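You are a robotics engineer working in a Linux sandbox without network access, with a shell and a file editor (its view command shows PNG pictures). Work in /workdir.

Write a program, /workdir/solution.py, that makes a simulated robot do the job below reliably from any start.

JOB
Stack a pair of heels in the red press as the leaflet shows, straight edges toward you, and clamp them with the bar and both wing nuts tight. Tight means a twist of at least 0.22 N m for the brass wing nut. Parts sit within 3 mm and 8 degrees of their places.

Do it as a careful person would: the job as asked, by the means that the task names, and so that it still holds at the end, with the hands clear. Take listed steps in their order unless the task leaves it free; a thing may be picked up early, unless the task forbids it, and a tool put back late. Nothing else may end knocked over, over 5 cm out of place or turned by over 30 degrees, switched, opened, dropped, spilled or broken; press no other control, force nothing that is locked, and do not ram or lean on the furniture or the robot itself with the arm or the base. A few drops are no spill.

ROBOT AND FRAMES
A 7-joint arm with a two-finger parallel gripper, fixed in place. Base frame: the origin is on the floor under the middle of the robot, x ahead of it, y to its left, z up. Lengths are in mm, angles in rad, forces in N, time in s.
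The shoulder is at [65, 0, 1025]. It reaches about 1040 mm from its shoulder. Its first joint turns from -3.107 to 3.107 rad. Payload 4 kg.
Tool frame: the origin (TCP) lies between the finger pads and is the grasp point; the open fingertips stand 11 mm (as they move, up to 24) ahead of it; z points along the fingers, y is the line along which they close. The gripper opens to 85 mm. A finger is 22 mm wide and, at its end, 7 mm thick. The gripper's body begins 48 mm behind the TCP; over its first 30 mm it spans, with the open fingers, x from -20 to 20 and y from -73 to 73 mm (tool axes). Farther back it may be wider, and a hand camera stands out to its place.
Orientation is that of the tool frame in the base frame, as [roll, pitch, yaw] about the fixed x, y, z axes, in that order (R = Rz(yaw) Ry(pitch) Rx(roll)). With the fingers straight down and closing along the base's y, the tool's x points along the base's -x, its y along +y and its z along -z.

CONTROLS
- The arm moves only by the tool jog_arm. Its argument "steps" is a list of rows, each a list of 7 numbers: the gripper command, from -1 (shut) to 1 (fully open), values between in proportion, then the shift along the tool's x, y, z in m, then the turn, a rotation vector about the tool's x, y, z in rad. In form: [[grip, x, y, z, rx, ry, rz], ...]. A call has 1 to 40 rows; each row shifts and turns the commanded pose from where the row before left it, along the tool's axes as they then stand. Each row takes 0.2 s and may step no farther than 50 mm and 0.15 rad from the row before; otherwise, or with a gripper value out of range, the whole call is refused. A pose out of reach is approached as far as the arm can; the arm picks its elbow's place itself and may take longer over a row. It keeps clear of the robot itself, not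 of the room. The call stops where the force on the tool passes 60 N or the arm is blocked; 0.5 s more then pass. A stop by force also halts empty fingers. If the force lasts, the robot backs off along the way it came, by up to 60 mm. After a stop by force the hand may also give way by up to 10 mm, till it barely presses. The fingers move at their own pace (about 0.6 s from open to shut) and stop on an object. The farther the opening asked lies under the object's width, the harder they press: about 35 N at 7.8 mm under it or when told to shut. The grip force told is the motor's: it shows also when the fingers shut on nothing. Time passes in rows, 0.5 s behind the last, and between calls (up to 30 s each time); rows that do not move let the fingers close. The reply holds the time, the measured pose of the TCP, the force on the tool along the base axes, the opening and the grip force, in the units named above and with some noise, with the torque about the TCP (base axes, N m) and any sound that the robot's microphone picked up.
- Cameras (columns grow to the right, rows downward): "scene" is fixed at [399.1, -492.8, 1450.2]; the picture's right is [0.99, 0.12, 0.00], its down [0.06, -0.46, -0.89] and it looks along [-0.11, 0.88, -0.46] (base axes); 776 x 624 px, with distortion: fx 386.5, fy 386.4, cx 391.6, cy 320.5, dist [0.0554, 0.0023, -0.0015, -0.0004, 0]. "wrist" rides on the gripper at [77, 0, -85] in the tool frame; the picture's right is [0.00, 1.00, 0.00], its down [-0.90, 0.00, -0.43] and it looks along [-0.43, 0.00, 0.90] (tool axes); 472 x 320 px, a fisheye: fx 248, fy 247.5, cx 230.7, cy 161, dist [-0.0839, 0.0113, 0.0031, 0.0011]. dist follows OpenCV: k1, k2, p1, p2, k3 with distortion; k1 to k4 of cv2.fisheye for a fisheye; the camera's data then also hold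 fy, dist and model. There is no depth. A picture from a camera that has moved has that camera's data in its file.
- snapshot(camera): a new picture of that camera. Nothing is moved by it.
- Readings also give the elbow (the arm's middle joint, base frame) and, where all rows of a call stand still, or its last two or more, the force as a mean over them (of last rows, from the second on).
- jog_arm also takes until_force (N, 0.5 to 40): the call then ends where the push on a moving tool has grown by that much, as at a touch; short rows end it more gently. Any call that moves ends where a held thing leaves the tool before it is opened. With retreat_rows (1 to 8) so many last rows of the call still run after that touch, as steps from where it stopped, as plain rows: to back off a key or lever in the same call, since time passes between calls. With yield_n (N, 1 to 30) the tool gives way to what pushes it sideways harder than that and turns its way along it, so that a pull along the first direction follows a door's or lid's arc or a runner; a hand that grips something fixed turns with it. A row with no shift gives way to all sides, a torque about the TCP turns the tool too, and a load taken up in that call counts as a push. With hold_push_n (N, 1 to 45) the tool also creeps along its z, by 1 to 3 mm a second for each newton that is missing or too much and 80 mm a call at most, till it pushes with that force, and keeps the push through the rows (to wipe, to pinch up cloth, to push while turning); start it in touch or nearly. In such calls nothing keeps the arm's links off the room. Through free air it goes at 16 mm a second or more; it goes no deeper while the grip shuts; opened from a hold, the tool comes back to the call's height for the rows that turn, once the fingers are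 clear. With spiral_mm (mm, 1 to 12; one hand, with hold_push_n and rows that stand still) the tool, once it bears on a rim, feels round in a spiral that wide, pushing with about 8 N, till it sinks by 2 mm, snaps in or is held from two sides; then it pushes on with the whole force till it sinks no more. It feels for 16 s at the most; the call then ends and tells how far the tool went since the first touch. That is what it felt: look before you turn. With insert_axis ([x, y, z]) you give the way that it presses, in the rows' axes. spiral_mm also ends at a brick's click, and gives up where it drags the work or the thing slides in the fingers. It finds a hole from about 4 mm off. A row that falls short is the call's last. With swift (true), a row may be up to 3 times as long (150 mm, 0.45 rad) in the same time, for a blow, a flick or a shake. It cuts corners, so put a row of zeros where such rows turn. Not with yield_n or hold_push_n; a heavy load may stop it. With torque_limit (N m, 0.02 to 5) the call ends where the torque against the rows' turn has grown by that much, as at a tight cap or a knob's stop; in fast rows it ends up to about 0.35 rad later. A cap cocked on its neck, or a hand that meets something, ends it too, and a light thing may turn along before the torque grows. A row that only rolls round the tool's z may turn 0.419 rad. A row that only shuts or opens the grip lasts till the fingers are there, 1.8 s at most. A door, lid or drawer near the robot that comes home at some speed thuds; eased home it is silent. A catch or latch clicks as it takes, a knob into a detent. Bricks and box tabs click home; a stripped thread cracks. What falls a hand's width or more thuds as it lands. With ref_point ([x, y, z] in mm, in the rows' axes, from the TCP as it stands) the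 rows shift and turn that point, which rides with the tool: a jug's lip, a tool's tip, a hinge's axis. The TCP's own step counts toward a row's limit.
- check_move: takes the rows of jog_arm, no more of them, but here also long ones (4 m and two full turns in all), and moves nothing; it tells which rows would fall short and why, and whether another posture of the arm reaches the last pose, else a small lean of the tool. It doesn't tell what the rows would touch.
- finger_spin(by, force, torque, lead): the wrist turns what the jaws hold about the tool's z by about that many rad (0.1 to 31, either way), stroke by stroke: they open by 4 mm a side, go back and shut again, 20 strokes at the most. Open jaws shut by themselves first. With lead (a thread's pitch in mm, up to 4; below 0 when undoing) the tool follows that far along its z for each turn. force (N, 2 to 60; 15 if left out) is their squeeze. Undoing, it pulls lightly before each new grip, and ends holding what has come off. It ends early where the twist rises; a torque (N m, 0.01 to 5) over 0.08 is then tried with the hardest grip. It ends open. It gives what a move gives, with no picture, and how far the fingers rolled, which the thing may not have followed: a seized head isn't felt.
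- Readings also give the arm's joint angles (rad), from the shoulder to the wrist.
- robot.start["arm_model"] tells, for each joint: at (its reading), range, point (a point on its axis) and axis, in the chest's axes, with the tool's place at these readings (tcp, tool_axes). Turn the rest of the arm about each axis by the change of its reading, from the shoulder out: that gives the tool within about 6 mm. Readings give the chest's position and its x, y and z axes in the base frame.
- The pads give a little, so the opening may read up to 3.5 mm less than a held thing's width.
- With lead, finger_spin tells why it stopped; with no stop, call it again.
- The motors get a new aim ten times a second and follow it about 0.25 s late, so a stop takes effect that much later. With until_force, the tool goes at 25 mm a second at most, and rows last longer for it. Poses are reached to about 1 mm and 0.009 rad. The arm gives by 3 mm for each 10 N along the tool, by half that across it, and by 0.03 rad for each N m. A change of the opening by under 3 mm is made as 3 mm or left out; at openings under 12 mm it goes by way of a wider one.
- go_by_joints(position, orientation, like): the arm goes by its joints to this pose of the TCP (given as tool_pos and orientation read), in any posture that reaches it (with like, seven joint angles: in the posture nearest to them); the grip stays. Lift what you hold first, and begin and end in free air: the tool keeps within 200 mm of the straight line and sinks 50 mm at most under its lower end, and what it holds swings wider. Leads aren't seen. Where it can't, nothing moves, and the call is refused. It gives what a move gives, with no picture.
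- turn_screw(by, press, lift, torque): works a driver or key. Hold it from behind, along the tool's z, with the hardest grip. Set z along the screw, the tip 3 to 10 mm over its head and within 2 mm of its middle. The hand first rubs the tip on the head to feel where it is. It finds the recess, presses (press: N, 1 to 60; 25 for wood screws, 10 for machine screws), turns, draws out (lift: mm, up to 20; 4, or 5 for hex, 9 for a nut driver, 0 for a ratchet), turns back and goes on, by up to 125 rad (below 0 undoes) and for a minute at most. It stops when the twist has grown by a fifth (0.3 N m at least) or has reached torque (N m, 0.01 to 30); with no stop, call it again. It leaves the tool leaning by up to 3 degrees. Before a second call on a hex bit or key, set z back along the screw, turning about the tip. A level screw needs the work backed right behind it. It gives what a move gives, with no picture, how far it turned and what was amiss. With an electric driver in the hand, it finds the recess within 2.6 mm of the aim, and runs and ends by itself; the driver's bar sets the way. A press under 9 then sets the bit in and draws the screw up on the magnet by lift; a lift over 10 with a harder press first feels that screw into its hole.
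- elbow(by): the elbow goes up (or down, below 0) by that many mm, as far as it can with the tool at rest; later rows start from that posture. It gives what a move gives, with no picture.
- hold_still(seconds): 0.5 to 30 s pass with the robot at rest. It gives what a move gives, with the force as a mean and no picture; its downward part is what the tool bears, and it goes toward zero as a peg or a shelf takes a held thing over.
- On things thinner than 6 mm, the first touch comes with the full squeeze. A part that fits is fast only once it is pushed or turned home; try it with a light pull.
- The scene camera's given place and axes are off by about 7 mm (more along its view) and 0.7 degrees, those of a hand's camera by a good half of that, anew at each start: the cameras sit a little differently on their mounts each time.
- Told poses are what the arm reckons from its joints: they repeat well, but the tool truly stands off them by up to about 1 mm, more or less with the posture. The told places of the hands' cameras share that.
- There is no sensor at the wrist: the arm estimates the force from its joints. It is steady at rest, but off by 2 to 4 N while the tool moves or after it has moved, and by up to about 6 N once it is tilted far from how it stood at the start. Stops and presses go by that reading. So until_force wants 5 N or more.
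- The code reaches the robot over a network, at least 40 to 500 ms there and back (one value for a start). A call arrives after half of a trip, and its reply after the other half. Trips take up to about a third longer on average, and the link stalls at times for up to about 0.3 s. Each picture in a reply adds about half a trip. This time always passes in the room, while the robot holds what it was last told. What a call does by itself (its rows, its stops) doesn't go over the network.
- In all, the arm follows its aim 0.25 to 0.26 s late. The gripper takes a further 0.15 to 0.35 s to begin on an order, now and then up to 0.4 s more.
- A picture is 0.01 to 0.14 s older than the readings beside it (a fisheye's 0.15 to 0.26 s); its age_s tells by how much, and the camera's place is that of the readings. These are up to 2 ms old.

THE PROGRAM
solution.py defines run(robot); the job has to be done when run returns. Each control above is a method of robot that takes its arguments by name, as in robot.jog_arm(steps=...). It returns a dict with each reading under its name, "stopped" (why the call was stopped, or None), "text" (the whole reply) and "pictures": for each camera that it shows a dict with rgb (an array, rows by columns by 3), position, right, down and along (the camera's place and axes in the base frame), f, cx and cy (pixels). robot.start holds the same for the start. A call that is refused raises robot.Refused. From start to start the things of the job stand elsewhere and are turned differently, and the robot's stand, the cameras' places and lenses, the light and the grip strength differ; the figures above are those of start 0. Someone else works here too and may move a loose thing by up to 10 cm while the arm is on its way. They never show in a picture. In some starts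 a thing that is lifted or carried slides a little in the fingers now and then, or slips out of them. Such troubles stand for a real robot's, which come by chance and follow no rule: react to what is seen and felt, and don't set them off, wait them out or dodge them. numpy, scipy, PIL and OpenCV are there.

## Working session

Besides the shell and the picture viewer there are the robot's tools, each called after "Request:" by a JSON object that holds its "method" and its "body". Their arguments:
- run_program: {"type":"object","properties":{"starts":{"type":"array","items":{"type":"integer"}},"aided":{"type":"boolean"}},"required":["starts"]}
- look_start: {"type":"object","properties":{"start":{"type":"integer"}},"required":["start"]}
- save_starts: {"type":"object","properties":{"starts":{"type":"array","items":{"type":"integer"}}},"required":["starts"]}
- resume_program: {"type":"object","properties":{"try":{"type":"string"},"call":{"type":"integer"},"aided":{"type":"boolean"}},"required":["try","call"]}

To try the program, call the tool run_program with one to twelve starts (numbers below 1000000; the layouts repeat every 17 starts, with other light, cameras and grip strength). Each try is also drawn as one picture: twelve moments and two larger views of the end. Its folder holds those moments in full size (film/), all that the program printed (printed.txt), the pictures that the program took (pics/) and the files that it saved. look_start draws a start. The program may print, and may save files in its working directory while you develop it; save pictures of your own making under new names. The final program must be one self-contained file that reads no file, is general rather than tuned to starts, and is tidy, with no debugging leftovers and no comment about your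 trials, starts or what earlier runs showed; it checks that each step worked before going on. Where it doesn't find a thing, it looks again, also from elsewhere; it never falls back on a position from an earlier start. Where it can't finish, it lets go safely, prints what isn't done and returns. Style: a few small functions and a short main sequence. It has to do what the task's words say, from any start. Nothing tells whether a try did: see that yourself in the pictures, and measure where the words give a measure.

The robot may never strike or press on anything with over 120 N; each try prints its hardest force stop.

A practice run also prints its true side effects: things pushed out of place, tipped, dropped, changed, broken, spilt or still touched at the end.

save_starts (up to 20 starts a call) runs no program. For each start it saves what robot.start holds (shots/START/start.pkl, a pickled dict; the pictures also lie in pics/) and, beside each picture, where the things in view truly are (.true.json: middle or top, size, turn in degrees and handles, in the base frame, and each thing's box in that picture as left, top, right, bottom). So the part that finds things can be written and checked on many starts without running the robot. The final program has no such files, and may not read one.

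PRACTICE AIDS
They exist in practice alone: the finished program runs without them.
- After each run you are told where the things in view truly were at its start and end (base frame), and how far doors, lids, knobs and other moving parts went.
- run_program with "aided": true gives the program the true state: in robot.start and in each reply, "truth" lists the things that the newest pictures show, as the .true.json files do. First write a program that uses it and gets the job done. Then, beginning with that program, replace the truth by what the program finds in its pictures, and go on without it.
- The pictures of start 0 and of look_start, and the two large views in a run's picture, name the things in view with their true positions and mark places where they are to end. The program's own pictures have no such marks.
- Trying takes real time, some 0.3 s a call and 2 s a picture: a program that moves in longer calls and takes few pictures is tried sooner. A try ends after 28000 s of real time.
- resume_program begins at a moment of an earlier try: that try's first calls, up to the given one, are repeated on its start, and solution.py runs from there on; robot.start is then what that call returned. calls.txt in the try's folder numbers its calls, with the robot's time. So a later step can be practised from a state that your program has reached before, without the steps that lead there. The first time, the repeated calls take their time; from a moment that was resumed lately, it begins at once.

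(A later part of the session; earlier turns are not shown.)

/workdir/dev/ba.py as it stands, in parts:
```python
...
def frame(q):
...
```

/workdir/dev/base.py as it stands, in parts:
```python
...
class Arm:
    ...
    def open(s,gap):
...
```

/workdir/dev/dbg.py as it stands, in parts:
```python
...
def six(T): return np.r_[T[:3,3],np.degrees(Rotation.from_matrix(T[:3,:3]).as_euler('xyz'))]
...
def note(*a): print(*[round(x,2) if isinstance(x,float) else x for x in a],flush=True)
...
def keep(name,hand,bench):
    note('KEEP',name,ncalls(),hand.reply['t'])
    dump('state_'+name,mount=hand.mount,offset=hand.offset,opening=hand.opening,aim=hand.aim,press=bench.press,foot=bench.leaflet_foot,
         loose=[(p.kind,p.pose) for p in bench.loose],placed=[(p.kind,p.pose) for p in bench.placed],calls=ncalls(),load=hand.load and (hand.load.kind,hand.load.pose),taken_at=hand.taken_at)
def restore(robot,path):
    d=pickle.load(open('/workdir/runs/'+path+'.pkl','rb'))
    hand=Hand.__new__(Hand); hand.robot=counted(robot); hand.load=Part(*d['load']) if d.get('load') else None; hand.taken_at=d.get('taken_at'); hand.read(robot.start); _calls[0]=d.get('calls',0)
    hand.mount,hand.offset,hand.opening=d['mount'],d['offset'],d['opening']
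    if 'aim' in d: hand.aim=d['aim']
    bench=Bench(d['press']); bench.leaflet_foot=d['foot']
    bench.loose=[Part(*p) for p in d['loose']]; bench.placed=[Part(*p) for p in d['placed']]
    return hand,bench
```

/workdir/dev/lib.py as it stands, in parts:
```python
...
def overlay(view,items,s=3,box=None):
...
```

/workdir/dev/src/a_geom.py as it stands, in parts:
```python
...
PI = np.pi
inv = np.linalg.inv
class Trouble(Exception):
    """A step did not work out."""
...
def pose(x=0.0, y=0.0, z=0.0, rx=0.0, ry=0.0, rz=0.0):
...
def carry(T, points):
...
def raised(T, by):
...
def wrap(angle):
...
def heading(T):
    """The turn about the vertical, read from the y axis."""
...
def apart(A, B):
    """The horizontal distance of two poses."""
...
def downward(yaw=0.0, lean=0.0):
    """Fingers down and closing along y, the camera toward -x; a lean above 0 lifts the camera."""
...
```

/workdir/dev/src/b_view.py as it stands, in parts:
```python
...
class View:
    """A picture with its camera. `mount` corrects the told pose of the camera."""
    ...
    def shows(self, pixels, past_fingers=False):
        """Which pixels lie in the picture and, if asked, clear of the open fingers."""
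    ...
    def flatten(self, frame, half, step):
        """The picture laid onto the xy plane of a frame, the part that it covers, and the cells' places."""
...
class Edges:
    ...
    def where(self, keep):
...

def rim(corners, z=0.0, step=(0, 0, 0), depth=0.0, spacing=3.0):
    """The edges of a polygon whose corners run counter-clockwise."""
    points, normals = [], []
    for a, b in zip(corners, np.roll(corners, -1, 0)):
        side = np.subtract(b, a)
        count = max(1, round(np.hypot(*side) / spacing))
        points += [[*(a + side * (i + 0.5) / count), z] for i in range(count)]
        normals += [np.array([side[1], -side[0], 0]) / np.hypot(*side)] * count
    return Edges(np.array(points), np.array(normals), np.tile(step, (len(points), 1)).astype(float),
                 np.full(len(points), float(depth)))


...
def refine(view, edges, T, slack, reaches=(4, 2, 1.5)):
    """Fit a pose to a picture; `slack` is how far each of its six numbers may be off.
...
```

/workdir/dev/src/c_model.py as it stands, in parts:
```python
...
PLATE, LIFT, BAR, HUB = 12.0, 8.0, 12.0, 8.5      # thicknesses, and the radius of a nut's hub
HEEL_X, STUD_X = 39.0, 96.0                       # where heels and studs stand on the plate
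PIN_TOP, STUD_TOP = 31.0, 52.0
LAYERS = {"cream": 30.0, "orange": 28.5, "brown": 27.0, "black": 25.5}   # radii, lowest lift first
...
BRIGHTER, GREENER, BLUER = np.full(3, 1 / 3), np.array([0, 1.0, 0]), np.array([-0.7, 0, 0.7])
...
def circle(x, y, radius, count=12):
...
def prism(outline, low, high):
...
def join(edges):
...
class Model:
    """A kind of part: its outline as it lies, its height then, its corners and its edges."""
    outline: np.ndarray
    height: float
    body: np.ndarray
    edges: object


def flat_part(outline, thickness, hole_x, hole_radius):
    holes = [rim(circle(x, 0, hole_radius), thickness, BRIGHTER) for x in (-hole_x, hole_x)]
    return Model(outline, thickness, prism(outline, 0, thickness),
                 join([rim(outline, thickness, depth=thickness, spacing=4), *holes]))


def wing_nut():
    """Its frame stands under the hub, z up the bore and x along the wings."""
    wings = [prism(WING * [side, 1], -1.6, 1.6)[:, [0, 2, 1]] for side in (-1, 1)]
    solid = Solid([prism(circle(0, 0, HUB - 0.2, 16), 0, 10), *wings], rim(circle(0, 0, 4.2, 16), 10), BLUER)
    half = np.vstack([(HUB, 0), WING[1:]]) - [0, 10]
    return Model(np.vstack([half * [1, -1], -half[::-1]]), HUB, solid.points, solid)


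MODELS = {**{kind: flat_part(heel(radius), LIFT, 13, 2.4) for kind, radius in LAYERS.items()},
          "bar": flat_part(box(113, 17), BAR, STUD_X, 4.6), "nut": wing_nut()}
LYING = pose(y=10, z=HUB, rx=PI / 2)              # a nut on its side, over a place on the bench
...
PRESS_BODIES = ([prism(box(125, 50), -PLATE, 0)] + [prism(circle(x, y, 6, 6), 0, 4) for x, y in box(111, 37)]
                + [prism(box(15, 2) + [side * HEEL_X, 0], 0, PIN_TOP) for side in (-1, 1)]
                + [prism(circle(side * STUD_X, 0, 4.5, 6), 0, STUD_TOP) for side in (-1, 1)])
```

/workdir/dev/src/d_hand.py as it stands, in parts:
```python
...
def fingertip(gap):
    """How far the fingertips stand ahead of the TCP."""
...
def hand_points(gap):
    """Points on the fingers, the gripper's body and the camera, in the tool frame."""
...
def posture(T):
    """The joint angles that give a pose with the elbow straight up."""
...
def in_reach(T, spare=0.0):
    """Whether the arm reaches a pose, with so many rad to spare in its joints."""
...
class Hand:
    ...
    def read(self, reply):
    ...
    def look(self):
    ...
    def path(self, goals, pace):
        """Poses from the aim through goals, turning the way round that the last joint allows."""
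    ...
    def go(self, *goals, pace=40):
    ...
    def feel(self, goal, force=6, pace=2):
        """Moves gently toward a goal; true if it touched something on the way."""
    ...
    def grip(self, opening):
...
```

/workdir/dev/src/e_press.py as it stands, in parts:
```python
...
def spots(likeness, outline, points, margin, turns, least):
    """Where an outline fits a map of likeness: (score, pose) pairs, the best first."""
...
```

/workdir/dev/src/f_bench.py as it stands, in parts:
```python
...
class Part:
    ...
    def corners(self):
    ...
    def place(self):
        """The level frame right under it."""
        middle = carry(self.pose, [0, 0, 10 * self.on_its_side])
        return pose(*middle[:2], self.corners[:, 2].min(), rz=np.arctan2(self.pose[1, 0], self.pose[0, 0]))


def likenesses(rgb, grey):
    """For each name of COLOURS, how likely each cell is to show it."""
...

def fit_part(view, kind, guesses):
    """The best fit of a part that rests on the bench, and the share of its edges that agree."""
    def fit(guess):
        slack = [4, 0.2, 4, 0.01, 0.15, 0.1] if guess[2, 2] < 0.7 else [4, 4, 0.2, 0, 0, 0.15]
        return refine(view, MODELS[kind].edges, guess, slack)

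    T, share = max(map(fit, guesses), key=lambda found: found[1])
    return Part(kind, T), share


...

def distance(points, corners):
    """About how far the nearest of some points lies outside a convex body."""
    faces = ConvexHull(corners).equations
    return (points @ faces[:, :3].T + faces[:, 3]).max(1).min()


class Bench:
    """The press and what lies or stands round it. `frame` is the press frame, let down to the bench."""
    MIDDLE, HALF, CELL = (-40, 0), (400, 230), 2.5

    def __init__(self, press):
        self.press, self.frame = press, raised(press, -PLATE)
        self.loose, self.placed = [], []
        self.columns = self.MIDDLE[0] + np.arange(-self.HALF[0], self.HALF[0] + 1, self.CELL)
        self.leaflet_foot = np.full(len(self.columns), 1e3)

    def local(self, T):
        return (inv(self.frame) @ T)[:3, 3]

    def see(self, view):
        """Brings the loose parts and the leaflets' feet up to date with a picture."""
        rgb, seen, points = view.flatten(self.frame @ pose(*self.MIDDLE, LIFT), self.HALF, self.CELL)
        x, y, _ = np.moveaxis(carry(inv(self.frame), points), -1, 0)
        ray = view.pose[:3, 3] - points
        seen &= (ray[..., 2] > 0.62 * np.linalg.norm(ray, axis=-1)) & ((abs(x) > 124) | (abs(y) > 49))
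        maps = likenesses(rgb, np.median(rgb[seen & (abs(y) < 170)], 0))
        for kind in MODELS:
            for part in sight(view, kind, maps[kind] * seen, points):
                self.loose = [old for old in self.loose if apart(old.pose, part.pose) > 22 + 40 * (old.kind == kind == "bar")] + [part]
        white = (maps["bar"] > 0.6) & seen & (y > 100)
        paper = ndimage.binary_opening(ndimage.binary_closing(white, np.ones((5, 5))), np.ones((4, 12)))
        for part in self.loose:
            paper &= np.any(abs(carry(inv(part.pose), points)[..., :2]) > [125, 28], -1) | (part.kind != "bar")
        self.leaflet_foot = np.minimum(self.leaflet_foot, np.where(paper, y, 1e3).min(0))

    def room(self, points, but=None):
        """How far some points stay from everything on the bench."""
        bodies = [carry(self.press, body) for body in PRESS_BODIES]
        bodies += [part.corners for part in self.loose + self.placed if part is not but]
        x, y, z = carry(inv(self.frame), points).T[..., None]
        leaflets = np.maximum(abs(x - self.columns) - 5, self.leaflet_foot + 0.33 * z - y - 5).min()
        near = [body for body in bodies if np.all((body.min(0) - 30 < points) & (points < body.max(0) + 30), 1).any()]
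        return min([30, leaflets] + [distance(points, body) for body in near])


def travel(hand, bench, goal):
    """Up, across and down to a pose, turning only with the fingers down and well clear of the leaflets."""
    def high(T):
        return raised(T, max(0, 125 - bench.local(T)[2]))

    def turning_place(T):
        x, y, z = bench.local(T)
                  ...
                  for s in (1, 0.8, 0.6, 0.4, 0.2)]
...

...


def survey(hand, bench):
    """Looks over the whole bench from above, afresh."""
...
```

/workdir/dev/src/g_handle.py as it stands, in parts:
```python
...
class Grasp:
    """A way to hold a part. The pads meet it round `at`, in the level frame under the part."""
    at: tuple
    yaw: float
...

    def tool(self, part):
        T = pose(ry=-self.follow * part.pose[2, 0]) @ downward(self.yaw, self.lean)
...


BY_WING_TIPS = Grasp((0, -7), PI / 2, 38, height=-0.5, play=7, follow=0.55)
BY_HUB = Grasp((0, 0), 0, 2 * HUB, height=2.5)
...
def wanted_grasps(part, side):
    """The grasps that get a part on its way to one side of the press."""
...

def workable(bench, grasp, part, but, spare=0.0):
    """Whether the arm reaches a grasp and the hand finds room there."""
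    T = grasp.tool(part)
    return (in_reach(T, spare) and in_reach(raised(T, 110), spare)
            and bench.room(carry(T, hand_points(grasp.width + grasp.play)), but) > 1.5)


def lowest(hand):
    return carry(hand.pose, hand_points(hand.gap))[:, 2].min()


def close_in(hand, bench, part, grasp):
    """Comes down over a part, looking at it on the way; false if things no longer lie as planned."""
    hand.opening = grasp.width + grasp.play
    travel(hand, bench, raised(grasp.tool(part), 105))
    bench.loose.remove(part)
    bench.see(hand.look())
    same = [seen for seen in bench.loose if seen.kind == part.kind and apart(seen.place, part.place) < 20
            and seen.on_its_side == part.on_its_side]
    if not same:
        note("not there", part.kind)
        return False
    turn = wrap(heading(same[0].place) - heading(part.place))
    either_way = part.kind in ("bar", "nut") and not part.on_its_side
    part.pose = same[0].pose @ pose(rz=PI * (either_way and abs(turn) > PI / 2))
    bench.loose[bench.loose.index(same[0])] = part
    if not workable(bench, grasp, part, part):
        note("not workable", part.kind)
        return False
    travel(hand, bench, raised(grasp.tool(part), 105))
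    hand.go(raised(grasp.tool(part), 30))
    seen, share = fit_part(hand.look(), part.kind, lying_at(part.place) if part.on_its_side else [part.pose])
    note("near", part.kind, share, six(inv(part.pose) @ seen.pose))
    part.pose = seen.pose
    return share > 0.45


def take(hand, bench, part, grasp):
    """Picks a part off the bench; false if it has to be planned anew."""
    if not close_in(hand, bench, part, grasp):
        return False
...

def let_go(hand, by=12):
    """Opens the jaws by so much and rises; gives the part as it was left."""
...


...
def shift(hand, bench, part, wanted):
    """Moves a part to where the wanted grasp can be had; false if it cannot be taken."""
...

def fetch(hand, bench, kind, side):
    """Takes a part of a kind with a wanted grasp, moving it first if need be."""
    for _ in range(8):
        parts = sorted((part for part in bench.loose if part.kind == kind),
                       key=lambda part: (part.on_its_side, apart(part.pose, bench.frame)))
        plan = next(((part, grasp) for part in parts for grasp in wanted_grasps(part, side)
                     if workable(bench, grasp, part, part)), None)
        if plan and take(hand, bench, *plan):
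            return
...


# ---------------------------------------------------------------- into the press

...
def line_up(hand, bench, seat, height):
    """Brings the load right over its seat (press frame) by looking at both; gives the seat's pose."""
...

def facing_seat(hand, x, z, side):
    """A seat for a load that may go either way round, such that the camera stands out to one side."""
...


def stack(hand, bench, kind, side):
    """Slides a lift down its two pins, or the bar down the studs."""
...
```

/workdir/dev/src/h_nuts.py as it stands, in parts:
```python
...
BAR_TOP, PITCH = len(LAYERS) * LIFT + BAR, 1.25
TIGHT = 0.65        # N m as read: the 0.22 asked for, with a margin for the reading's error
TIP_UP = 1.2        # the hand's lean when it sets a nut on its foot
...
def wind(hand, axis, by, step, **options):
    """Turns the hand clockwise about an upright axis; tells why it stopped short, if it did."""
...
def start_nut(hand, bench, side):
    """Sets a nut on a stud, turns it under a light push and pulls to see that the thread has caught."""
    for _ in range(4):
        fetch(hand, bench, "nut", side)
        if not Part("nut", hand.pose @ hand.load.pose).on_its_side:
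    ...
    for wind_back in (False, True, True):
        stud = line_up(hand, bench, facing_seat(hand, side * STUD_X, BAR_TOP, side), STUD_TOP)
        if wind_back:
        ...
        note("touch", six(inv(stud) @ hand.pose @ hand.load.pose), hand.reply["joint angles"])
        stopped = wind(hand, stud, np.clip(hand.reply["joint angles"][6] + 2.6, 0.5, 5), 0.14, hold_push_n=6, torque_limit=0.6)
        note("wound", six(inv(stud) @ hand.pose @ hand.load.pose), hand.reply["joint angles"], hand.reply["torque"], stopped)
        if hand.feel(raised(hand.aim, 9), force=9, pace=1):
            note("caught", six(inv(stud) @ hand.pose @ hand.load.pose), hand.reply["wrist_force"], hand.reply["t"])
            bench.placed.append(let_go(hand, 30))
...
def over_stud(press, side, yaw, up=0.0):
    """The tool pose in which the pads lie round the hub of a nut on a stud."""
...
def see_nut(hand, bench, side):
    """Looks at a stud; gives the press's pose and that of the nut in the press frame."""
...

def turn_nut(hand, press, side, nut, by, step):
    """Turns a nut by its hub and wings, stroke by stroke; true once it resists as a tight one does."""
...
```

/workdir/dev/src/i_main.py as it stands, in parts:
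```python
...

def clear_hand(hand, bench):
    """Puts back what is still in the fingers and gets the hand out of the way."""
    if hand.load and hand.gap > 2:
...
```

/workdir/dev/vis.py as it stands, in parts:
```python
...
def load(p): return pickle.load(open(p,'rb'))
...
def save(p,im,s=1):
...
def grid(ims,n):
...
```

```bash
cd /workdir/dev && python3 - <<'E'
def sub(p,a,b):
    s=open(p).read(); assert a in s,(p,a); open(p,'w').write(s.replace(a,b,1))
def between_(p,a,b,new):
    s=open(p).read(); i=s.index(a); j=s.index(b,i) if b else len(s); open(p,'w').write(s[:i]+new+s[j:])
sub('src/c_model.py','''def flat_part(outline, thickness, hole_x, hole_radius):
    holes = [rim(circle(x, 0, hole_radius), thickness, BRIGHTER) for x in (-hole_x, hole_x)]
    return Model(outline, thickness, prism(outline, 0, thickness),
                 join([rim(outline, thickness, depth=thickness, spacing=4), *holes]))
''','''def flat_part(outline, thickness, hole_x, hole_radius):
    holes = [rim(circle(x, 0, hole_radius), thickness, BRIGHTER) for x in (-hole_x, hole_x)]
    return Model(outline, prism(outline, 0, thickness), join([rim(outline, thickness, depth=thickness, spacing=4), *holes]))
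''')
sub('src/c_model.py','''    """A kind of part: its outline as it lies, its height then, its corners and its edges."""
    outline: np.ndarray
    height: float
''','''    """A kind of part: its outline as it lies, its corners and its edges."""
    outline: np.ndarray
''')
sub('src/c_model.py','-half[::-1]]), HUB, solid','-half[::-1]]), solid')
sub('src/b_view.py','count = max(1, round(np.hypot(*side) / spacing))','count = np.clip(round(np.hypot(*side) / spacing), 1, most)')
sub('src/b_view.py','depth=0.0, spacing=3.0):','depth=0.0, spacing=3.0, most=50):')
sub('src/c_model.py','depth=thickness, spacing=4), *holes]))','depth=thickness, spacing=4, most=14), *holes]))')
p='src/f_bench.py'
sub(p,'''        """The level frame right under it."""
        middle''','''        """The frame that it rests on."""
        if self.kind != "nut":
            return self.pose
        middle''')
between_(p,'def fit_part','def distance','''def best_fit(view, kind, guesses, slack, **options):
    T, share = max((refine(view, MODELS[kind].edges, guess, slack(guess), **options) for guess in guesses),
                   key=lambda found: found[1])
    return Part(kind, T), share


def resting(guess):
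    """How far the pose of a part that rests on the bench may be off."""
    return [4, 0.2, 4, 0.01, 0.15, 0.1] if guess[2, 2] < 0.7 else [4, 4, 0.2, 0, 0, 0.15]


def askew(guess):
    return [5, 5, 6, 0.2, 0.2, 0.15]


def lying_at(place):
    """A nut on its side lies level or has rolled onto one of its wings."""
    return [place @ LYING @ pose(rz=roll) for roll in (0, -0.37, 0.37)]


def guesses_at(kind, spot):
    """The poses that a part may have whose outline shows at a spot."""
    under = spot @ pose(z=-LIFT)
    if kind == "bar":
        return [under @ pose(x) for x in range(-24, 25, 8)]
    places = [under @ pose(rz=turn) for turn in (0, 0.3, -0.3, PI)]
    return [T for place in places for T in (place @ pose(y=2), *lying_at(place))] if kind == "nut" else places


def fit_fallen(view, kind, spot):
    """The fit of a part that may lie on or lean against something."""
    ray = (view.pose - spot)[:3, 3]
    tilts = [(0, 0)] if kind == "nut" else [(0, 0), (0.45, 0), (-0.45, 0), (0, 0.45), (0, -0.45)]
    rough = [refine(view, MODELS[kind].edges, guess, askew(guess), (7, 3))
             for height, (rx, ry) in product((0, 12, 30, 52), tilts)
             for guess in guesses_at(kind, pose(*ray * height / ray[2]) @ spot @ pose(rx=rx, ry=ry))]
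    rough = [T for T, _ in sorted(rough, key=lambda found: -found[1]) if T[2, 3] > spot[2, 3] - 2 * LIFT]
    return best_fit(view, kind, rough[:8] or [spot], askew)


def sight(view, kind, likeness, points, fallen):
    """The parts of a kind that a picture shows."""
    turns = np.arange(0, PI, PI / 45) if kind == "bar" else np.arange(0, 2 * PI, PI / 12)
    for _, spot in spots(likeness, MODELS[kind].outline, points, 8, turns, 0.25 if kind == "nut" else 0.35)[:4]:
        part, share = best_fit(view, kind, guesses_at(kind, spot), resting)
        if fallen and share < 0.85:
            other, agreed = fit_fallen(view, kind, spot)
            part, share = (other, agreed) if agreed > share + 0.1 else (part, share)
        if share > 0.6:
            yield part


''')
between_(p,'class Bench','def travel','''class Bench:
    """The press and what lies or stands round it.

    `frame` is the press frame, let down to the bench. Parts of the `fallen` kinds may lie anywhere and anyhow.
    """
    MIDDLE, HALF, CELL = (-40, 0), (400, 230), 2.5

    def __init__(self, press):
        self.press, self.frame = press, raised(press, -PLATE)
        self.loose, self.placed, self.fallen = [], [], set()
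        self.columns = self.MIDDLE[0] + np.arange(-self.HALF[0], self.HALF[0] + 1, self.CELL)
        self.leaflet_foot = np.full(len(self.columns), 1e3)

    def local(self, T):
        return (inv(self.frame) @ T)[:3, 3]

    def bears(self, part):
        """Whether a part lies flat on the bench."""
        return self.local(part.place)[2] < 3 and part.place[2, 2] > 0.998

    def add(self, part):
        """Enters a part that was seen, in the stead of what was thought to lie there."""
        if not any(old.kind == part.kind and apart(old.pose, part.pose) < 6 for old in self.placed):
            self.loose = [old for old in self.loose
                          if apart(old.pose, part.pose) > (60 if old.kind == part.kind == "bar" else 22)] + [part]

    def see(self, view):
        """Brings the loose parts and the leaflets' feet up to date with a picture."""
        rgb, seen, points = view.flatten(self.frame @ pose(*self.MIDDLE, LIFT), self.HALF, self.CELL)
        x, y, _ = np.moveaxis(carry(inv(self.frame), points), -1, 0)
        ray = view.pose[:3, 3] - points
        seen &= ray[..., 2] > 0.62 * np.linalg.norm(ray, axis=-1)
        bare = seen & ((abs(x) > 124) | (abs(y) > 49))
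        maps = likenesses(rgb, np.median(rgb[bare & (abs(y) < 170)], 0))
        for kind in MODELS:
            fallen = kind in self.fallen
            for part in sight(view, kind, maps[kind] * (seen if fallen else bare), points, fallen):
                self.add(part)
        white = (maps["bar"] > 0.6) & bare & (y > 100)
        paper = ndimage.binary_opening(ndimage.binary_closing(white, np.ones((5, 5))), np.ones((4, 12)))
        for part in self.loose:
            paper &= np.any(abs(carry(inv(part.pose), points)[..., :2]) > [125, 28], -1) | (part.kind != "bar")
        self.leaflet_foot = np.minimum(self.leaflet_foot, np.where(paper, y, 1e3).min(0))

    def room(self, points, but=None):
        """How far some points stay from everything on the bench."""
        bodies = [carry(self.press, body) for body in PRESS_BODIES]
        bodies += [part.corners for part in self.loose + self.placed if part is not but]
        x, y, z = carry(inv(self.frame), points).T[..., None]
        leaflets = np.maximum(abs(x - self.columns) - 5, self.leaflet_foot + 0.33 * z - y - 5).min()
        near = [body for body in bodies if np.all((body.min(0) - 30 < points) & (points < body.max(0) + 30), 1).any()]
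        return min([30 if z.min() > -2.5 else 0, leaflets] + [distance(points, body) for body in near])


''')
p='src/g_handle.py'
sub(p,'''in the level frame under the part."""''','''in the frame that the part rests on."""''')
between_(p,'    def tool(self','BY_WING_TIPS =','''    def tool(self, part, up=0.0):
        T = pose(ry=-self.follow * part.pose[2, 0]) @ downward(self.yaw, self.lean)
        T[:2, 3] = self.at - carry(T, [-np.clip(14 * self.lean, -7, 7), 0, fingertip(self.width) - 4])[:2]
        T[2, 3] = self.height + up - carry(T, hand_points(self.width))[:, 2].min()
        return part.place @ T


''')
between_(p,'def workable','def let_go','''def workable(bench, grasp, part, but, spare=0.0):
    """Whether the arm reaches a grasp and the hand finds room there."""
    T = grasp.tool(part)
    points = [carry(grasp.tool(part, up), hand_points(grasp.width + grasp.play)) for up in (0, 12)]
    return in_reach(T, spare) and in_reach(raised(T, 110), spare) and bench.room(np.vstack(points), but) > 1.5


def look_again(hand, bench, part):
    """Fits a part anew from close by; false if it is not there."""
    guesses = lying_at(part.place) if part.on_its_side else [part.pose]
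    seen, share = best_fit(hand.look(), part.kind, guesses, resting if bench.bears(part) else askew)
    note("near", part.kind, share, six(inv(part.pose) @ seen.pose))
    part.pose = seen.pose
    return share > 0.45


def close_in(hand, bench, part, grasp):
    """Comes down over a part, looking at it on the way; false if things no longer lie as planned."""
    hand.opening = grasp.width + grasp.play
    travel(hand, bench, raised(grasp.tool(part), 105))
    bench.loose.remove(part)
    bench.see(hand.look())
    same = [seen for seen in bench.loose if seen.kind == part.kind and apart(seen.place, part.place) < 20
            and seen.on_its_side == part.on_its_side]
    if not same:
        note("not there", part.kind)
        return False
    turn = wrap(heading(same[0].place) - heading(part.place))
    either_way = part.kind in ("bar", "nut") and not part.on_its_side
    part.pose = same[0].pose @ pose(rz=PI * (either_way and abs(turn) > PI / 2))
    bench.loose[bench.loose.index(same[0])] = part
    if not workable(bench, grasp, part, part):
        note("not workable", part.kind, six(inv(bench.frame) @ part.pose))
        return False
    travel(hand, bench, raised(grasp.tool(part), 105))
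    hand.go(grasp.tool(part, 30))
    return look_again(hand, bench, part)


def take(hand, bench, part, grasp):
    """Picks a part up; false if it has to be planned anew."""
    if not close_in(hand, bench, part, grasp):
        return False
    goal, roll = grasp.tool(part), part.pose[2, 0]
    hand.go(grasp.tool(part, 20))
    touched = hand.feel(grasp.tool(part, -14 * bench.bears(part)), pace=3)
    level = carry(inv(part.place) @ hand.pose, hand_points(hand.gap))[:, 2].min() + 0.3 if touched else 0.0
    if level > 4:
        raise Trouble(f"the fingers did not come down beside the {part.kind} part")
    hand.go(grasp.tool(part, level))
    if grasp.follow and not (look_again(hand, bench, part) and abs(part.pose[2, 0] - roll) < 0.17):
        note("rolled on")
        return False
    hand.grip(0)
    note("took", part.kind, "level", level, "gap", hand.gap, grasp.width, "at", six(inv(bench.frame) @ part.pose).round(), hand.reply["t"])
    bench.loose.remove(part)
    if abs(hand.gap - grasp.width) > 4.5:
        hand.grip(grasp.width + grasp.play)
        raise Trouble(f"the {part.kind} part is not in the fingers")
    hand.load, hand.taken_at = Part(part.kind, inv(hand.pose) @ raised(part.pose, level)), hand.pose
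    hand.load.pose[1, 3] = (inv(goal) @ part.pose)[1, 3]
    return True


''')
between_(p,'def fetch','# ---------------------------------------------------------------- into','''def nudge(hand, bench, part):
    """Pushes a part that cannot be taken out into the open with the shut fingers; false if there is no way."""
    middle, ways = np.r_[part.corners.mean(0)[:2], max(part.corners[:, 2].min(), bench.frame[2, 3])], []
    for yaw, turn, up in product(np.arange(0, 2 * PI, PI / 8), (PI / 2, -PI / 2, 0, PI), (2, 14)):
        way = np.array([np.cos(yaw), np.sin(yaw), 0])
        behind = middle + way * (((part.corners - middle) @ way).min() - 14)
        start, end = (pose(*behind + way * s + [0, 0, up + fingertip(0)]) @ downward(yaw + turn) for s in (0, 55))
        fingers = np.vstack([carry(pose(*way * s) @ start, hand_points(0)) for s in range(0, 56, 11)])
        swept = np.vstack([part.corners + way * s + [0, 0, 4] for s in range(9, 46, 9)])
        if (middle[2] + up < part.corners[:, 2].max() - 3 and in_reach(start) and in_reach(end)
                and np.all(abs(bench.local(end)[:2] - [0, -25]) < [300, 150])
                and bench.room(fingers, part) > 1.5 and bench.room(swept, part) > -2):
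            ways.append((bench.room(part.corners + way * 45 + [0, 0, 4], part) - up, start, end))
    if not ways:
        return False
    _, start, end = max(ways, key=lambda way: way[0])
    note("nudge", part.kind, six(inv(bench.frame) @ part.pose), six(inv(bench.frame) @ start), bench.local(end))
    hand.opening = 0
    travel(hand, bench, raised(start, 25))
    if not hand.feel(start, pace=3):
        hand.feel(end, force=10, pace=4)
    survey(hand, bench)
    return True


def fetch(hand, bench, kind, side):
    """Takes a part of a kind with a wanted grasp, moving it first if need be. Fallen parts go first."""
    bench.fallen &= {kind}
    for _ in range(10):
        parts = sorted((part for part in bench.loose if part.kind == kind),
                       key=lambda part: (bench.bears(part), part.on_its_side, apart(part.pose, bench.frame)))
        parts = [part for part in parts if not bench.bears(part)] or parts
        plan = next(((part, grasp) for part in parts for grasp in wanted_grasps(part, side)
                     if bench.bears(part) and workable(bench, grasp, part, part)), None)
        if plan and take(hand, bench, *plan):
            return
        if not (plan or any(shift(hand, bench, part, wanted_grasps(part, side)[0]) for part in parts)
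                or any(nudge(hand, bench, part) for part in parts)):
            break
    raise Trouble(f"no {kind} part was found that can be taken")


''')
sub(p,'''    fetch(hand, bench, kind, side)
    if kind == "bar":
        seat, top = facing_seat(hand, 0, len(LAYERS) * LIFT, side), STUD_TOP
    else:
        seat, top = pose(side * HEEL_X, 0, list(LAYERS).index(kind) * LIFT), PIN_TOP
    for _ in range(2):
        target = line_up(hand, bench, seat, top)
''','''    seat, top = pose(side * HEEL_X, 0, [*LAYERS, "bar"].index(kind) * LIFT), PIN_TOP
    if kind == "bar":
        seat[0, 3], top = 0, STUD_TOP
    if fell_home(bench, kind, seat, 3):
        return
    fetch(hand, bench, kind, side)
    for _ in range(2):
        target = line_up(hand, bench, turned_to(hand, seat, side), top)
''')
between_(p,'def facing_seat','def stack','''def turned_to(hand, seat, side):
    """A seat, half a turn round if need be, in which the load has the camera standing out to one side."""
    return seat @ pose(rz=PI * round(heading(downward(PI * (side > 0)) @ hand.load.pose) / PI))


def fell_home(bench, kind, seat, above):
    """Whether a part that left the fingers has landed on its seat."""
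    for part in bench.loose:
        off = inv(bench.press @ seat) @ part.pose
        if part.kind == kind and np.hypot(*off[:2, 3]) < 2.5 and -5 < off[2, 3] < above and off[2, 2] > 0.99:
            if kind == "nut" or abs(off[0, 1]) < 0.08 and (kind == "bar" or off[0, 0] > 0):
                bench.loose.remove(part)
                bench.placed.append(part)
                return True
    return False


''')
p='src/h_nuts.py'
sub(p,'''    for _ in range(4):
        fetch(hand, bench, "nut", side)''','''    seat = pose(side * STUD_X, 0, BAR_TOP)
    if fell_home(bench, "nut", seat, 12):
        return
    for _ in range(4):
        fetch(hand, bench, "nut", side)''')
sub(p,'facing_seat(hand, side * STUD_X, BAR_TOP, side)','turned_to(hand, seat, side)')
sub(p,'''        if hand.feel(raised(hand.aim, 9), force=9, pace=1):
''','''        height = hand.pose[2, 3]
        if hand.feel(raised(hand.aim, 10), force=12, pace=1) and hand.pose[2, 3] < height + 2.5:
''')
sub(p,'np.clip(hand.reply["joint angles"][6] + 2.6, 0.5, 5)','np.clip(hand.reply["joint angles"][6] + 2.6, 0.5, 2)')
sub(p,'TIGHT = 0.65 ','TIGHT = 0.7 ')
between_(p,'def turn_nut',None,'''def turn_nut(hand, press, side, nut, by, stride, **options):
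    """Turns a nut by its hub and wings, feeling the twist after each stride; true once it is tight."""
    yaw = min(heading(press @ nut) + np.array([0, PI]), key=lambda yaw: abs(posture(over_stud(press, side, yaw))[6]))
    hand.opening = 48
    hand.go(over_stud(press, side, yaw, 30))
    if hand.feel(over_stud(press, side, yaw), force=12, pace=5):
        raise Trouble("the fingers did not come down beside the nut")
    hand.grip(0)
    twist = 0.0
    while by > 0.05 and twist < TIGHT:
        if posture(hand.aim)[6] < 0.2 - PI / 2:
            hand.grip(48)
            hand.go(over_stud(press, side, heading(hand.pose)))
            wind(hand, hand.aim, -PI, 0.41)
            hand.grip(0)
        if not 12 < hand.gap < 24:
            raise Trouble("the nut is not between the fingers")
        turn = min(by, stride, posture(hand.aim)[6] + PI / 2)
        stopped = wind(hand, hand.aim, turn, 0.3, **options)
        by, twist = by - turn, hand.reply["torque"][2]
        note(" stroke", by, twist, hand.gap, hand.reply["wrist_force"], (stopped or "")[:40])
    hand.grip(48)
    hand.go(raised(hand.aim, 40))
    return twist >= TIGHT


def run_down(hand, bench, side):
    """Spins a nut down till it all but touches the bar."""
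    for _ in range(4):
        press, nut = see_nut(hand, bench, side)
        if nut[2, 3] < BAR_TOP + 0.7:
            return
        by = (nut[2, 3] - BAR_TOP + 0.4) / PITCH * 2 * PI
        if turn_nut(hand, press, side, nut, by, PI, torque_limit=TIGHT) and nut[2, 3] < BAR_TOP + 2:
            return
    raise Trouble("the nut does not run down")


def tighten(hand, bench, side):
    press, nut = see_nut(hand, bench, side)
    if not turn_nut(hand, press, side, nut, 6 * PI, 0.15) or see_nut(hand, bench, side)[1][2, 3] > BAR_TOP + 2:
        raise Trouble("the nut does not come tight on the bar")
''')
p='src/i_main.py'
sub(p,'''            clear_hand(hand, bench)
            if not''','''            bench.fallen = {details[0] if step is stack else "nut"}
            clear_hand(hand, bench)
            if not''')
sub('dbg.py',"taken_at=hand.taken_at)","taken_at=hand.taken_at,fallen=bench.fallen)")
sub('dbg.py',"    return hand,bench","    bench.fallen=d.get('fallen',set())\n    return hand,bench")
E
cat > t13.py <<'E'
from lib import *
import time
run,st,fallen=sys.argv[1:4]
d=pickle.load(open(f'../runs/{run}/state_{st}.pkl','rb')); ims=[]
for n in sys.argv[4:]:
  for f in sorted(glob.glob(f'../runs/{run}/v{n}*.pkl')):
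    v=load(f); view=View(v['pic'],v['offset'],v['mount']); b=Bench(d['press']); b.placed=[Part(*p) for p in d['placed']]; b.fallen={fallen.strip('-')} if fallen[-1]!='-' else set(); t=time.time(); b.see(view)
    ps=[p for p in b.loose if p.kind==fallen.strip('-')]
    print(os.path.basename(f)[:-4],round(time.time()-t,1),[(six(inv(b.frame)@p.pose).round(0).astype(int).tolist(),round(float(best_fit(view,p.kind,[p.pose],askew)[1]),2)) for p in ps])
    ims.append(overlay(view,[(MODELS[p.kind].edges,p.pose,(0,255,0)) for p in ps],s=2))
save('/tmp/a.png',grid(ims[:4],2))
E
python3 t13.py 025_start1 trouble293 orange 064 065 066 067 068 073; python3 t13.py 025_start0 step8 bar- 053 054 062 066 067 
```

```text
v064_survey 3.2 [([-76, -77, 3, -11, 11, -114], 0.83), ([-28, 7, 0, 0, 0, -2], 0.85)]
v065_survey 3.3 [([-44, 4, 31, 1, 3, 0], 0.79)]
v066_survey 2.5 [([-53, -6, 0, 0, 0, -1], 0.79)]
v067_survey 5.4 [([-86, -78, -5, 0, 14, -113], 0.83), ([-31, -3, 30, -2, -4, 0], 0.95)]
v068_close_in 4.2 [([-76, -78, 6, -4, 12, -114], 1.0), ([-36, 8, 15, -4, 0, -1], 0.79)]
v073_close_in 4.8 [([-77, -78, 5, -5, 11, -114], 0.95)]
v053_close_in 1.4 [([-123, -177, 0, 0, 0, 0], 0.96)]
v054_close_in 1.2 [([-123, -175, 0, 0, 0, -1], 0.83)]
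v062_survey 1.7 [([-123, -177, 0, 0, 0, 0], 0.99)]
v066_close_in 1.3 [([-122, -177, 0, 0, 0, 0], 0.94)]
v067_close_in 1.4 [([-123, -177, 0, 0, 0, 0], 0.92)]
```

```bash
cd /workdir/dev && cat mk.sh && wc -l src/*.py dbg.py && cat src/a_geom.py src/b_view.py src/c_model.py
```

```text
#!/bin/sh
cd /workdir/dev; cat src/*.py "$@" > ../solution.py; python3 -m py_compile ../solution.py
   58 src/a_geom.py
  162 src/b_view.py
   72 src/c_model.py
  135 src/d_hand.py
   98 src/e_press.py
  181 src/f_bench.py
  268 src/g_handle.py
  125 src/h_nuts.py
   49 src/i_main.py
   42 dbg.py
 1190 total
"""Stack a pair of heels in the red press and clamp them with the bar and the two wing nuts.

Lengths are in mm and angles in rad. A pose is a 4 x 4 matrix, in the base frame unless named
otherwise. The press frame lies on the plate, x along the pins and y away from the robot.
"""
from dataclasses import dataclass, replace
from itertools import product

import cv2
import numpy as np
from scipy import ndimage
from scipy.optimize import least_squares
from scipy.spatial import ConvexHull
from scipy.spatial.transform import Rotation

PI = np.pi
inv = np.linalg.inv


class Trouble(Exception):
    """A step did not work out."""


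# ---------------------------------------------------------------- poses

def pose(x=0.0, y=0.0, z=0.0, rx=0.0, ry=0.0, rz=0.0):
    T = np.eye(4)
    T[:3, :3] = Rotation.from_euler("xyz", [rx, ry, rz]).as_matrix()
    T[:3, 3] = x, y, z
    return T


def carry(T, points):
    return np.asarray(points, float) @ T[:3, :3].T + T[:3, 3]


def raised(T, by):
    return pose(z=by) @ T


def wrap(angle):
    return (angle + PI) % (2 * PI) - PI


def heading(T):
    """The turn about the vertical, read from the y axis."""
    return np.arctan2(-T[0, 1], T[1, 1])


def apart(A, B):
    """The horizontal distance of two poses."""
    return np.hypot(*(A - B)[:2, 3])


def downward(yaw=0.0, lean=0.0):
    """Fingers down and closing along y, the camera toward -x; a lean above 0 lifts the camera."""
    return pose(rz=yaw) @ pose(ry=PI + lean)


# ---------------------------------------------------------------- pictures

class View:
    """A picture with its camera. `mount` corrects the told pose of the camera."""

    def __init__(self, picture, offset=0.0, mount=np.eye(4)):
        self.lens = picture
        self.rgb = ndimage.gaussian_filter(picture["rgb"].astype(np.float32), (0.5, 0.5, 0))
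        self.told = np.eye(4)
        axes = np.transpose([picture["right"], picture["down"], picture["along"]])
        self.told[:3, :3] = Rotation.from_matrix(axes).as_matrix()
        self.told[:3, 3] = np.asarray(picture["position"]) - offset
        self.pose = self.told @ mount

    def project(self, points):
        lens, k = self.lens, self.lens["dist"]
        x, y, z = np.moveaxis(carry(inv(self.pose), points), -1, 0)
        if lens["model"] == "fisheye":
            radius = np.hypot(x, y) + 1e-9
            angle = np.minimum(np.arctan2(radius, z), 1.5)
            scale = angle * np.polyval([*k[3::-1], 1], angle ** 2) / radius
        else:
            z = np.maximum(z, 1e-3)
            scale = np.polyval([k[1], k[0], 1], np.minimum((x * x + y * y) / z ** 2, 4)) / z
        return np.stack([lens["f"] * x * scale + lens["cx"], lens["fy"] * y * scale + lens["cy"]], -1)

    def sample(self, pixels):
        at = [pixels[..., 1], pixels[..., 0]]
        return np.stack([ndimage.map_coordinates(self.rgb[..., c], at, order=1, mode="nearest")
                         for c in range(3)], -1)

    def shows(self, pixels, past_fingers=False):
        """Which pixels lie in the picture and, if asked, clear of the open fingers."""
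        rows, columns = self.rgb.shape[:2]
        u, v = pixels[..., 0], pixels[..., 1]
        good = (u > 2) & (u < columns - 3) & (v > 2) & (v < rows - 3)
        if self.lens["model"] == "fisheye":
            good &= np.hypot(u - self.lens["cx"], v - self.lens["cy"]) < 0.93 * self.lens["f"]
            if past_fingers:
                good &= (v < 0.58 * rows) | ((abs(u - self.lens["cx"]) < 0.12 * columns) & (v < 0.88 * rows))
        return good

    def flatten(self, frame, half, step):
        """The picture laid onto the xy plane of a frame, the part that it covers, and the cells' places."""
        x, y = np.meshgrid(*(np.arange(-h, h + step / 2, step) for h in half))
        points = carry(frame, np.dstack([x, y, 0 * x]))
        pixels = self.project(points)
        return self.sample(pixels), self.shows(pixels, past_fingers=True), points


@dataclass
class Edges:
    """Points on a thing's edges with their outward normals, in the thing's frame.

    `step` is the change of colour on crossing outward (zero: any). `depth` is the height of the
    wall under the point, whose foot makes the outline wherever that wall faces the camera.
    """
    points: np.ndarray
    normals: np.ndarray
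    step: np.ndarray
    depth: np.ndarray

    def __add__(self, other):
        return Edges(*(np.concatenate(pair) for pair in zip(vars(self).values(), vars(other).values())))

    def where(self, keep):
        return Edges(*(values[keep] for values in vars(self).values()))

    def seen(self, view, T):
        """The outline's points in the thing's frame, their pixels and their normals in the picture."""
        eye = (inv(T) @ view.pose)[:3, 3]
        facing = np.sum((eye - self.points) * self.normals, 1) > 0
        points = self.points - np.outer(facing * self.depth, [0, 0, 1])
        pixels = view.project(carry(T, points))
        along = view.project(carry(T, points + 0.2 * np.cross([0, 0, 1], self.normals))) - pixels
        across = along[:, ::-1] * [-1, 1]
        return points, pixels, across / np.linalg.norm(across, axis=1, keepdims=True)


class Solid:
    """A thing of one colour made of convex pieces, seen by its silhouette and by the rim of its bore."""

    def __init__(self, pieces, bore, step):
        self.pieces, self.bore = pieces, bore
        self.points, self.step = np.vstack(pieces), np.array([step], float)

    def seen(self, view, T):
        hulls = [ConvexHull(view.project(carry(T, piece))) for piece in self.pieces]
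        points, normals = [], []
        for piece, hull in zip(self.pieces, hulls):
            for (a, b), line in zip(piece[hull.simplices], hull.equations):
                count = int(np.linalg.norm(b - a) / 1.5) + 1
                points += [a + (b - a) * (i + 0.5) / count for i in range(count)]
                normals += [line[:2]] * count
        pixels = view.project(carry(T, points))
        outside = np.min([(pixels @ h.equations[:, :2].T + h.equations[:, 2]).max(1) for h in hulls], 0) > -0.1
        outline = np.array(points)[outside], pixels[outside], np.array(normals)[outside]
        eye = (inv(T) @ view.pose)[:3, 3]
        if eye[2] < np.hypot(*eye[:2]):
            return outline
        points, pixels, normals = self.bore.seen(view, T)
        return [np.vstack(pair) for pair in zip(outline, (points, pixels, -normals))]


def rim(corners, z=0.0, step=(0, 0, 0), depth=0.0, spacing=3.0, most=50):
    """The edges of a polygon whose corners run counter-clockwise."""
    points, normals = [], []
    for a, b in zip(corners, np.roll(corners, -1, 0)):
        side = np.subtract(b, a)
        count = np.clip(round(np.hypot(*side) / spacing), 1, most)
        points += [[*(a + side * (i + 0.5) / count), z] for i in range(count)]
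        normals += [np.array([side[1], -side[0], 0]) / np.hypot(*side)] * count
    return Edges(np.array(points), np.array(normals), np.tile(step, (len(points), 1)).astype(float),
                 np.full(len(points), float(depth)))


def contrast(change, step):
    """How well changes of colour match the steps that are expected."""
    return np.where(step.any(-1), np.sum(change * step, -1), np.linalg.norm(change, axis=-1) / 1.7)


def match(view, edges, T, reach):
    """Look up to `reach` pixels across each edge: the points, the pixels found and the normals."""
    points, pixels, normals = edges.seen(view, T)
    offsets = np.arange(-reach - 0.75, reach + 0.8, 0.25)
    colours = view.sample(pixels[:, None] + offsets[:, None] * normals[:, None])
    strength = contrast(colours[:, 4:] - colours[:, :-4], edges.step[:, None])
    strength, offsets = ndimage.gaussian_filter1d(strength, 1.5, axis=1), offsets[2:-2]
    peak = (strength[:, 1:-1] >= strength[:, :-2]) & (strength[:, 1:-1] > strength[:, 2:])
    merit = peak * strength[:, 1:-1] * np.exp(-0.5 * (offsets[1:-1] / reach) ** 2)
    best = merit.argmax(1) + 1
    before, top, after = (strength[np.arange(len(best)), best + i] for i in (-1, 0, 1))
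    shift = offsets[best] + 0.125 * (before - after) / np.minimum(before - 2 * top + after, -1e-6)
    good = (merit.max(1) > 1.5) & view.shows(pixels)
    return points[good], (pixels + shift[:, None] * normals)[good], normals[good]


def misfit(view, T, points, pixels, normals):
    return np.sum((view.project(carry(T, points)) - pixels) * normals, 1)


def softened(errors, usual):
    """Errors with those far beyond the usual size cut down."""
    return np.sign(errors) * usual * np.sqrt(np.log1p((errors / usual) ** 2))


def refine(view, edges, T, slack, reaches=(4, 2, 1.5)):
    """Fit a pose to a picture; `slack` is how far each of its six numbers may be off.

    Returns the pose and the share of the edges in view that agree with it.
    """
    slack, scaled = np.asarray(slack, float), np.zeros(6)
    for reach in reaches:
        found = match(view, edges, T @ pose(*scaled * slack), reach)
        scaled = least_squares(
            lambda s: np.r_[softened(misfit(view, T @ pose(*s * slack), *found), 0.25 * reach), s],
            scaled, xtol=1e-3, ftol=1e-3).x
    T = T @ pose(*scaled * slack)
    in_view = view.shows(edges.seen(view, T)[1]).sum()
    return T, np.sum(abs(misfit(view, T, *found)) < 0.7) / max(in_view, len(edges.points) / 2)



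# ---------------------------------------------------------------- the things

PLATE, LIFT, BAR, HUB = 12.0, 8.0, 12.0, 8.5      # thicknesses, and the radius of a nut's hub
HEEL_X, STUD_X = 39.0, 96.0                       # where heels and studs stand on the plate
PIN_TOP, STUD_TOP = 31.0, 52.0
LAYERS = {"cream": 30.0, "orange": 28.5, "brown": 27.0, "black": 25.5}   # radii, lowest lift first
WING = np.array([(7, 2.8), (11.7, 2.8), (18.9, 11), (18.9, 18.3), (16.6, 20.8), (11.5, 20.6), (6.8, 10)])

# Colours against the bench top, as logarithms: brightness, red over green, green over blue.
COLOURS = {"bench": (0, 0, 0), "shade": (-0.3, 0, 0), "press": (-0.33, 0.64, 0.03),
           "cream": (0.3, 0.09, 0.22), "orange": (-0.2, 0.45, 0.54), "brown": (-0.55, 0.33, 0.17),
           "black": (-0.83, 0, -0.04), "bar": (0.28, -0.04, -0.04), "nut": (-0.15, 0.19, 0.72)}
BRIGHTER, GREENER, BLUER = np.full(3, 1 / 3), np.array([0, 1.0, 0]), np.array([-0.7, 0, 0.7])


def box(x, y):
    return np.array([(x, -y), (x, y), (-x, y), (-x, -y)], float)


def circle(x, y, radius, count=12):
    angles = PI / 6 + np.arange(count) * 2 * PI / count
    return np.c_[x + radius * np.cos(angles), y + radius * np.sin(angles)]


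def heel(radius, grown=0.0):
    """The outline of a lift: the origin between its holes, the straight edge toward -y."""
    angles, corner = np.linspace(0, PI, 25), 0.936 * radius + grown
    back = np.c_[np.cos(angles), np.sin(angles)] * (radius + grown) + [0, 2]
    return np.vstack([back, [(-corner, -27 - grown), (corner, -27 - grown)]])


def prism(outline, low, high):
    return np.array([(*corner, z) for corner in outline for z in (low, high)])


def join(edges):
    return sum(edges[1:], edges[0])


@dataclass
class Model:
    """A kind of part: its outline as it lies, its corners and its edges."""
    outline: np.ndarray
    body: np.ndarray
    edges: object


def flat_part(outline, thickness, hole_x, hole_radius):
    holes = [rim(circle(x, 0, hole_radius), thickness, BRIGHTER) for x in (-hole_x, hole_x)]
    return Model(outline, prism(outline, 0, thickness), join([rim(outline, thickness, depth=thickness, spacing=4, most=14), *holes]))


def wing_nut():
    """Its frame stands under the hub, z up the bore and x along the wings."""
    wings = [prism(WING * [side, 1], -1.6, 1.6)[:, [0, 2, 1]] for side in (-1, 1)]
    solid = Solid([prism(circle(0, 0, HUB - 0.2, 16), 0, 10), *wings], rim(circle(0, 0, 4.2, 16), 10), BLUER)
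    half = np.vstack([(HUB, 0), WING[1:]]) - [0, 10]
    return Model(np.vstack([half * [1, -1], -half[::-1]]), solid.points, solid)


MODELS = {**{kind: flat_part(heel(radius), LIFT, 13, 2.4) for kind, radius in LAYERS.items()},
          "bar": flat_part(box(113, 17), BAR, STUD_X, 4.6), "nut": wing_nut()}
LYING = pose(y=10, z=HUB, rx=PI / 2)              # a nut on its side, over a place on the bench
PLATE_EDGES = join([rim(box(124.9, 49.9), -2.2, GREENER, 7, spacing=6)]
                   + [rim(circle(x, y, 5.1, 6), 3.1, -GREENER, spacing=2) for x, y in box(111, 37)])
EMPTY_PRESS = join([PLATE_EDGES] + [rim(heel(30, 1.7 + side) + [x, 0], 0, -side * GREENER, spacing=5)
                                    for x in (-HEEL_X, HEEL_X) for side in (-1, 1)])
PRESS_BODIES = ([prism(box(125, 50), -PLATE, 0)] + [prism(circle(x, y, 6, 6), 0, 4) for x, y in box(111, 37)]
                + [prism(box(15, 2) + [side * HEEL_X, 0], 0, PIN_TOP) for side in (-1, 1)]
                + [prism(circle(side * STUD_X, 0, 4.5, 6), 0, STUD_TOP) for side in (-1, 1)])
```

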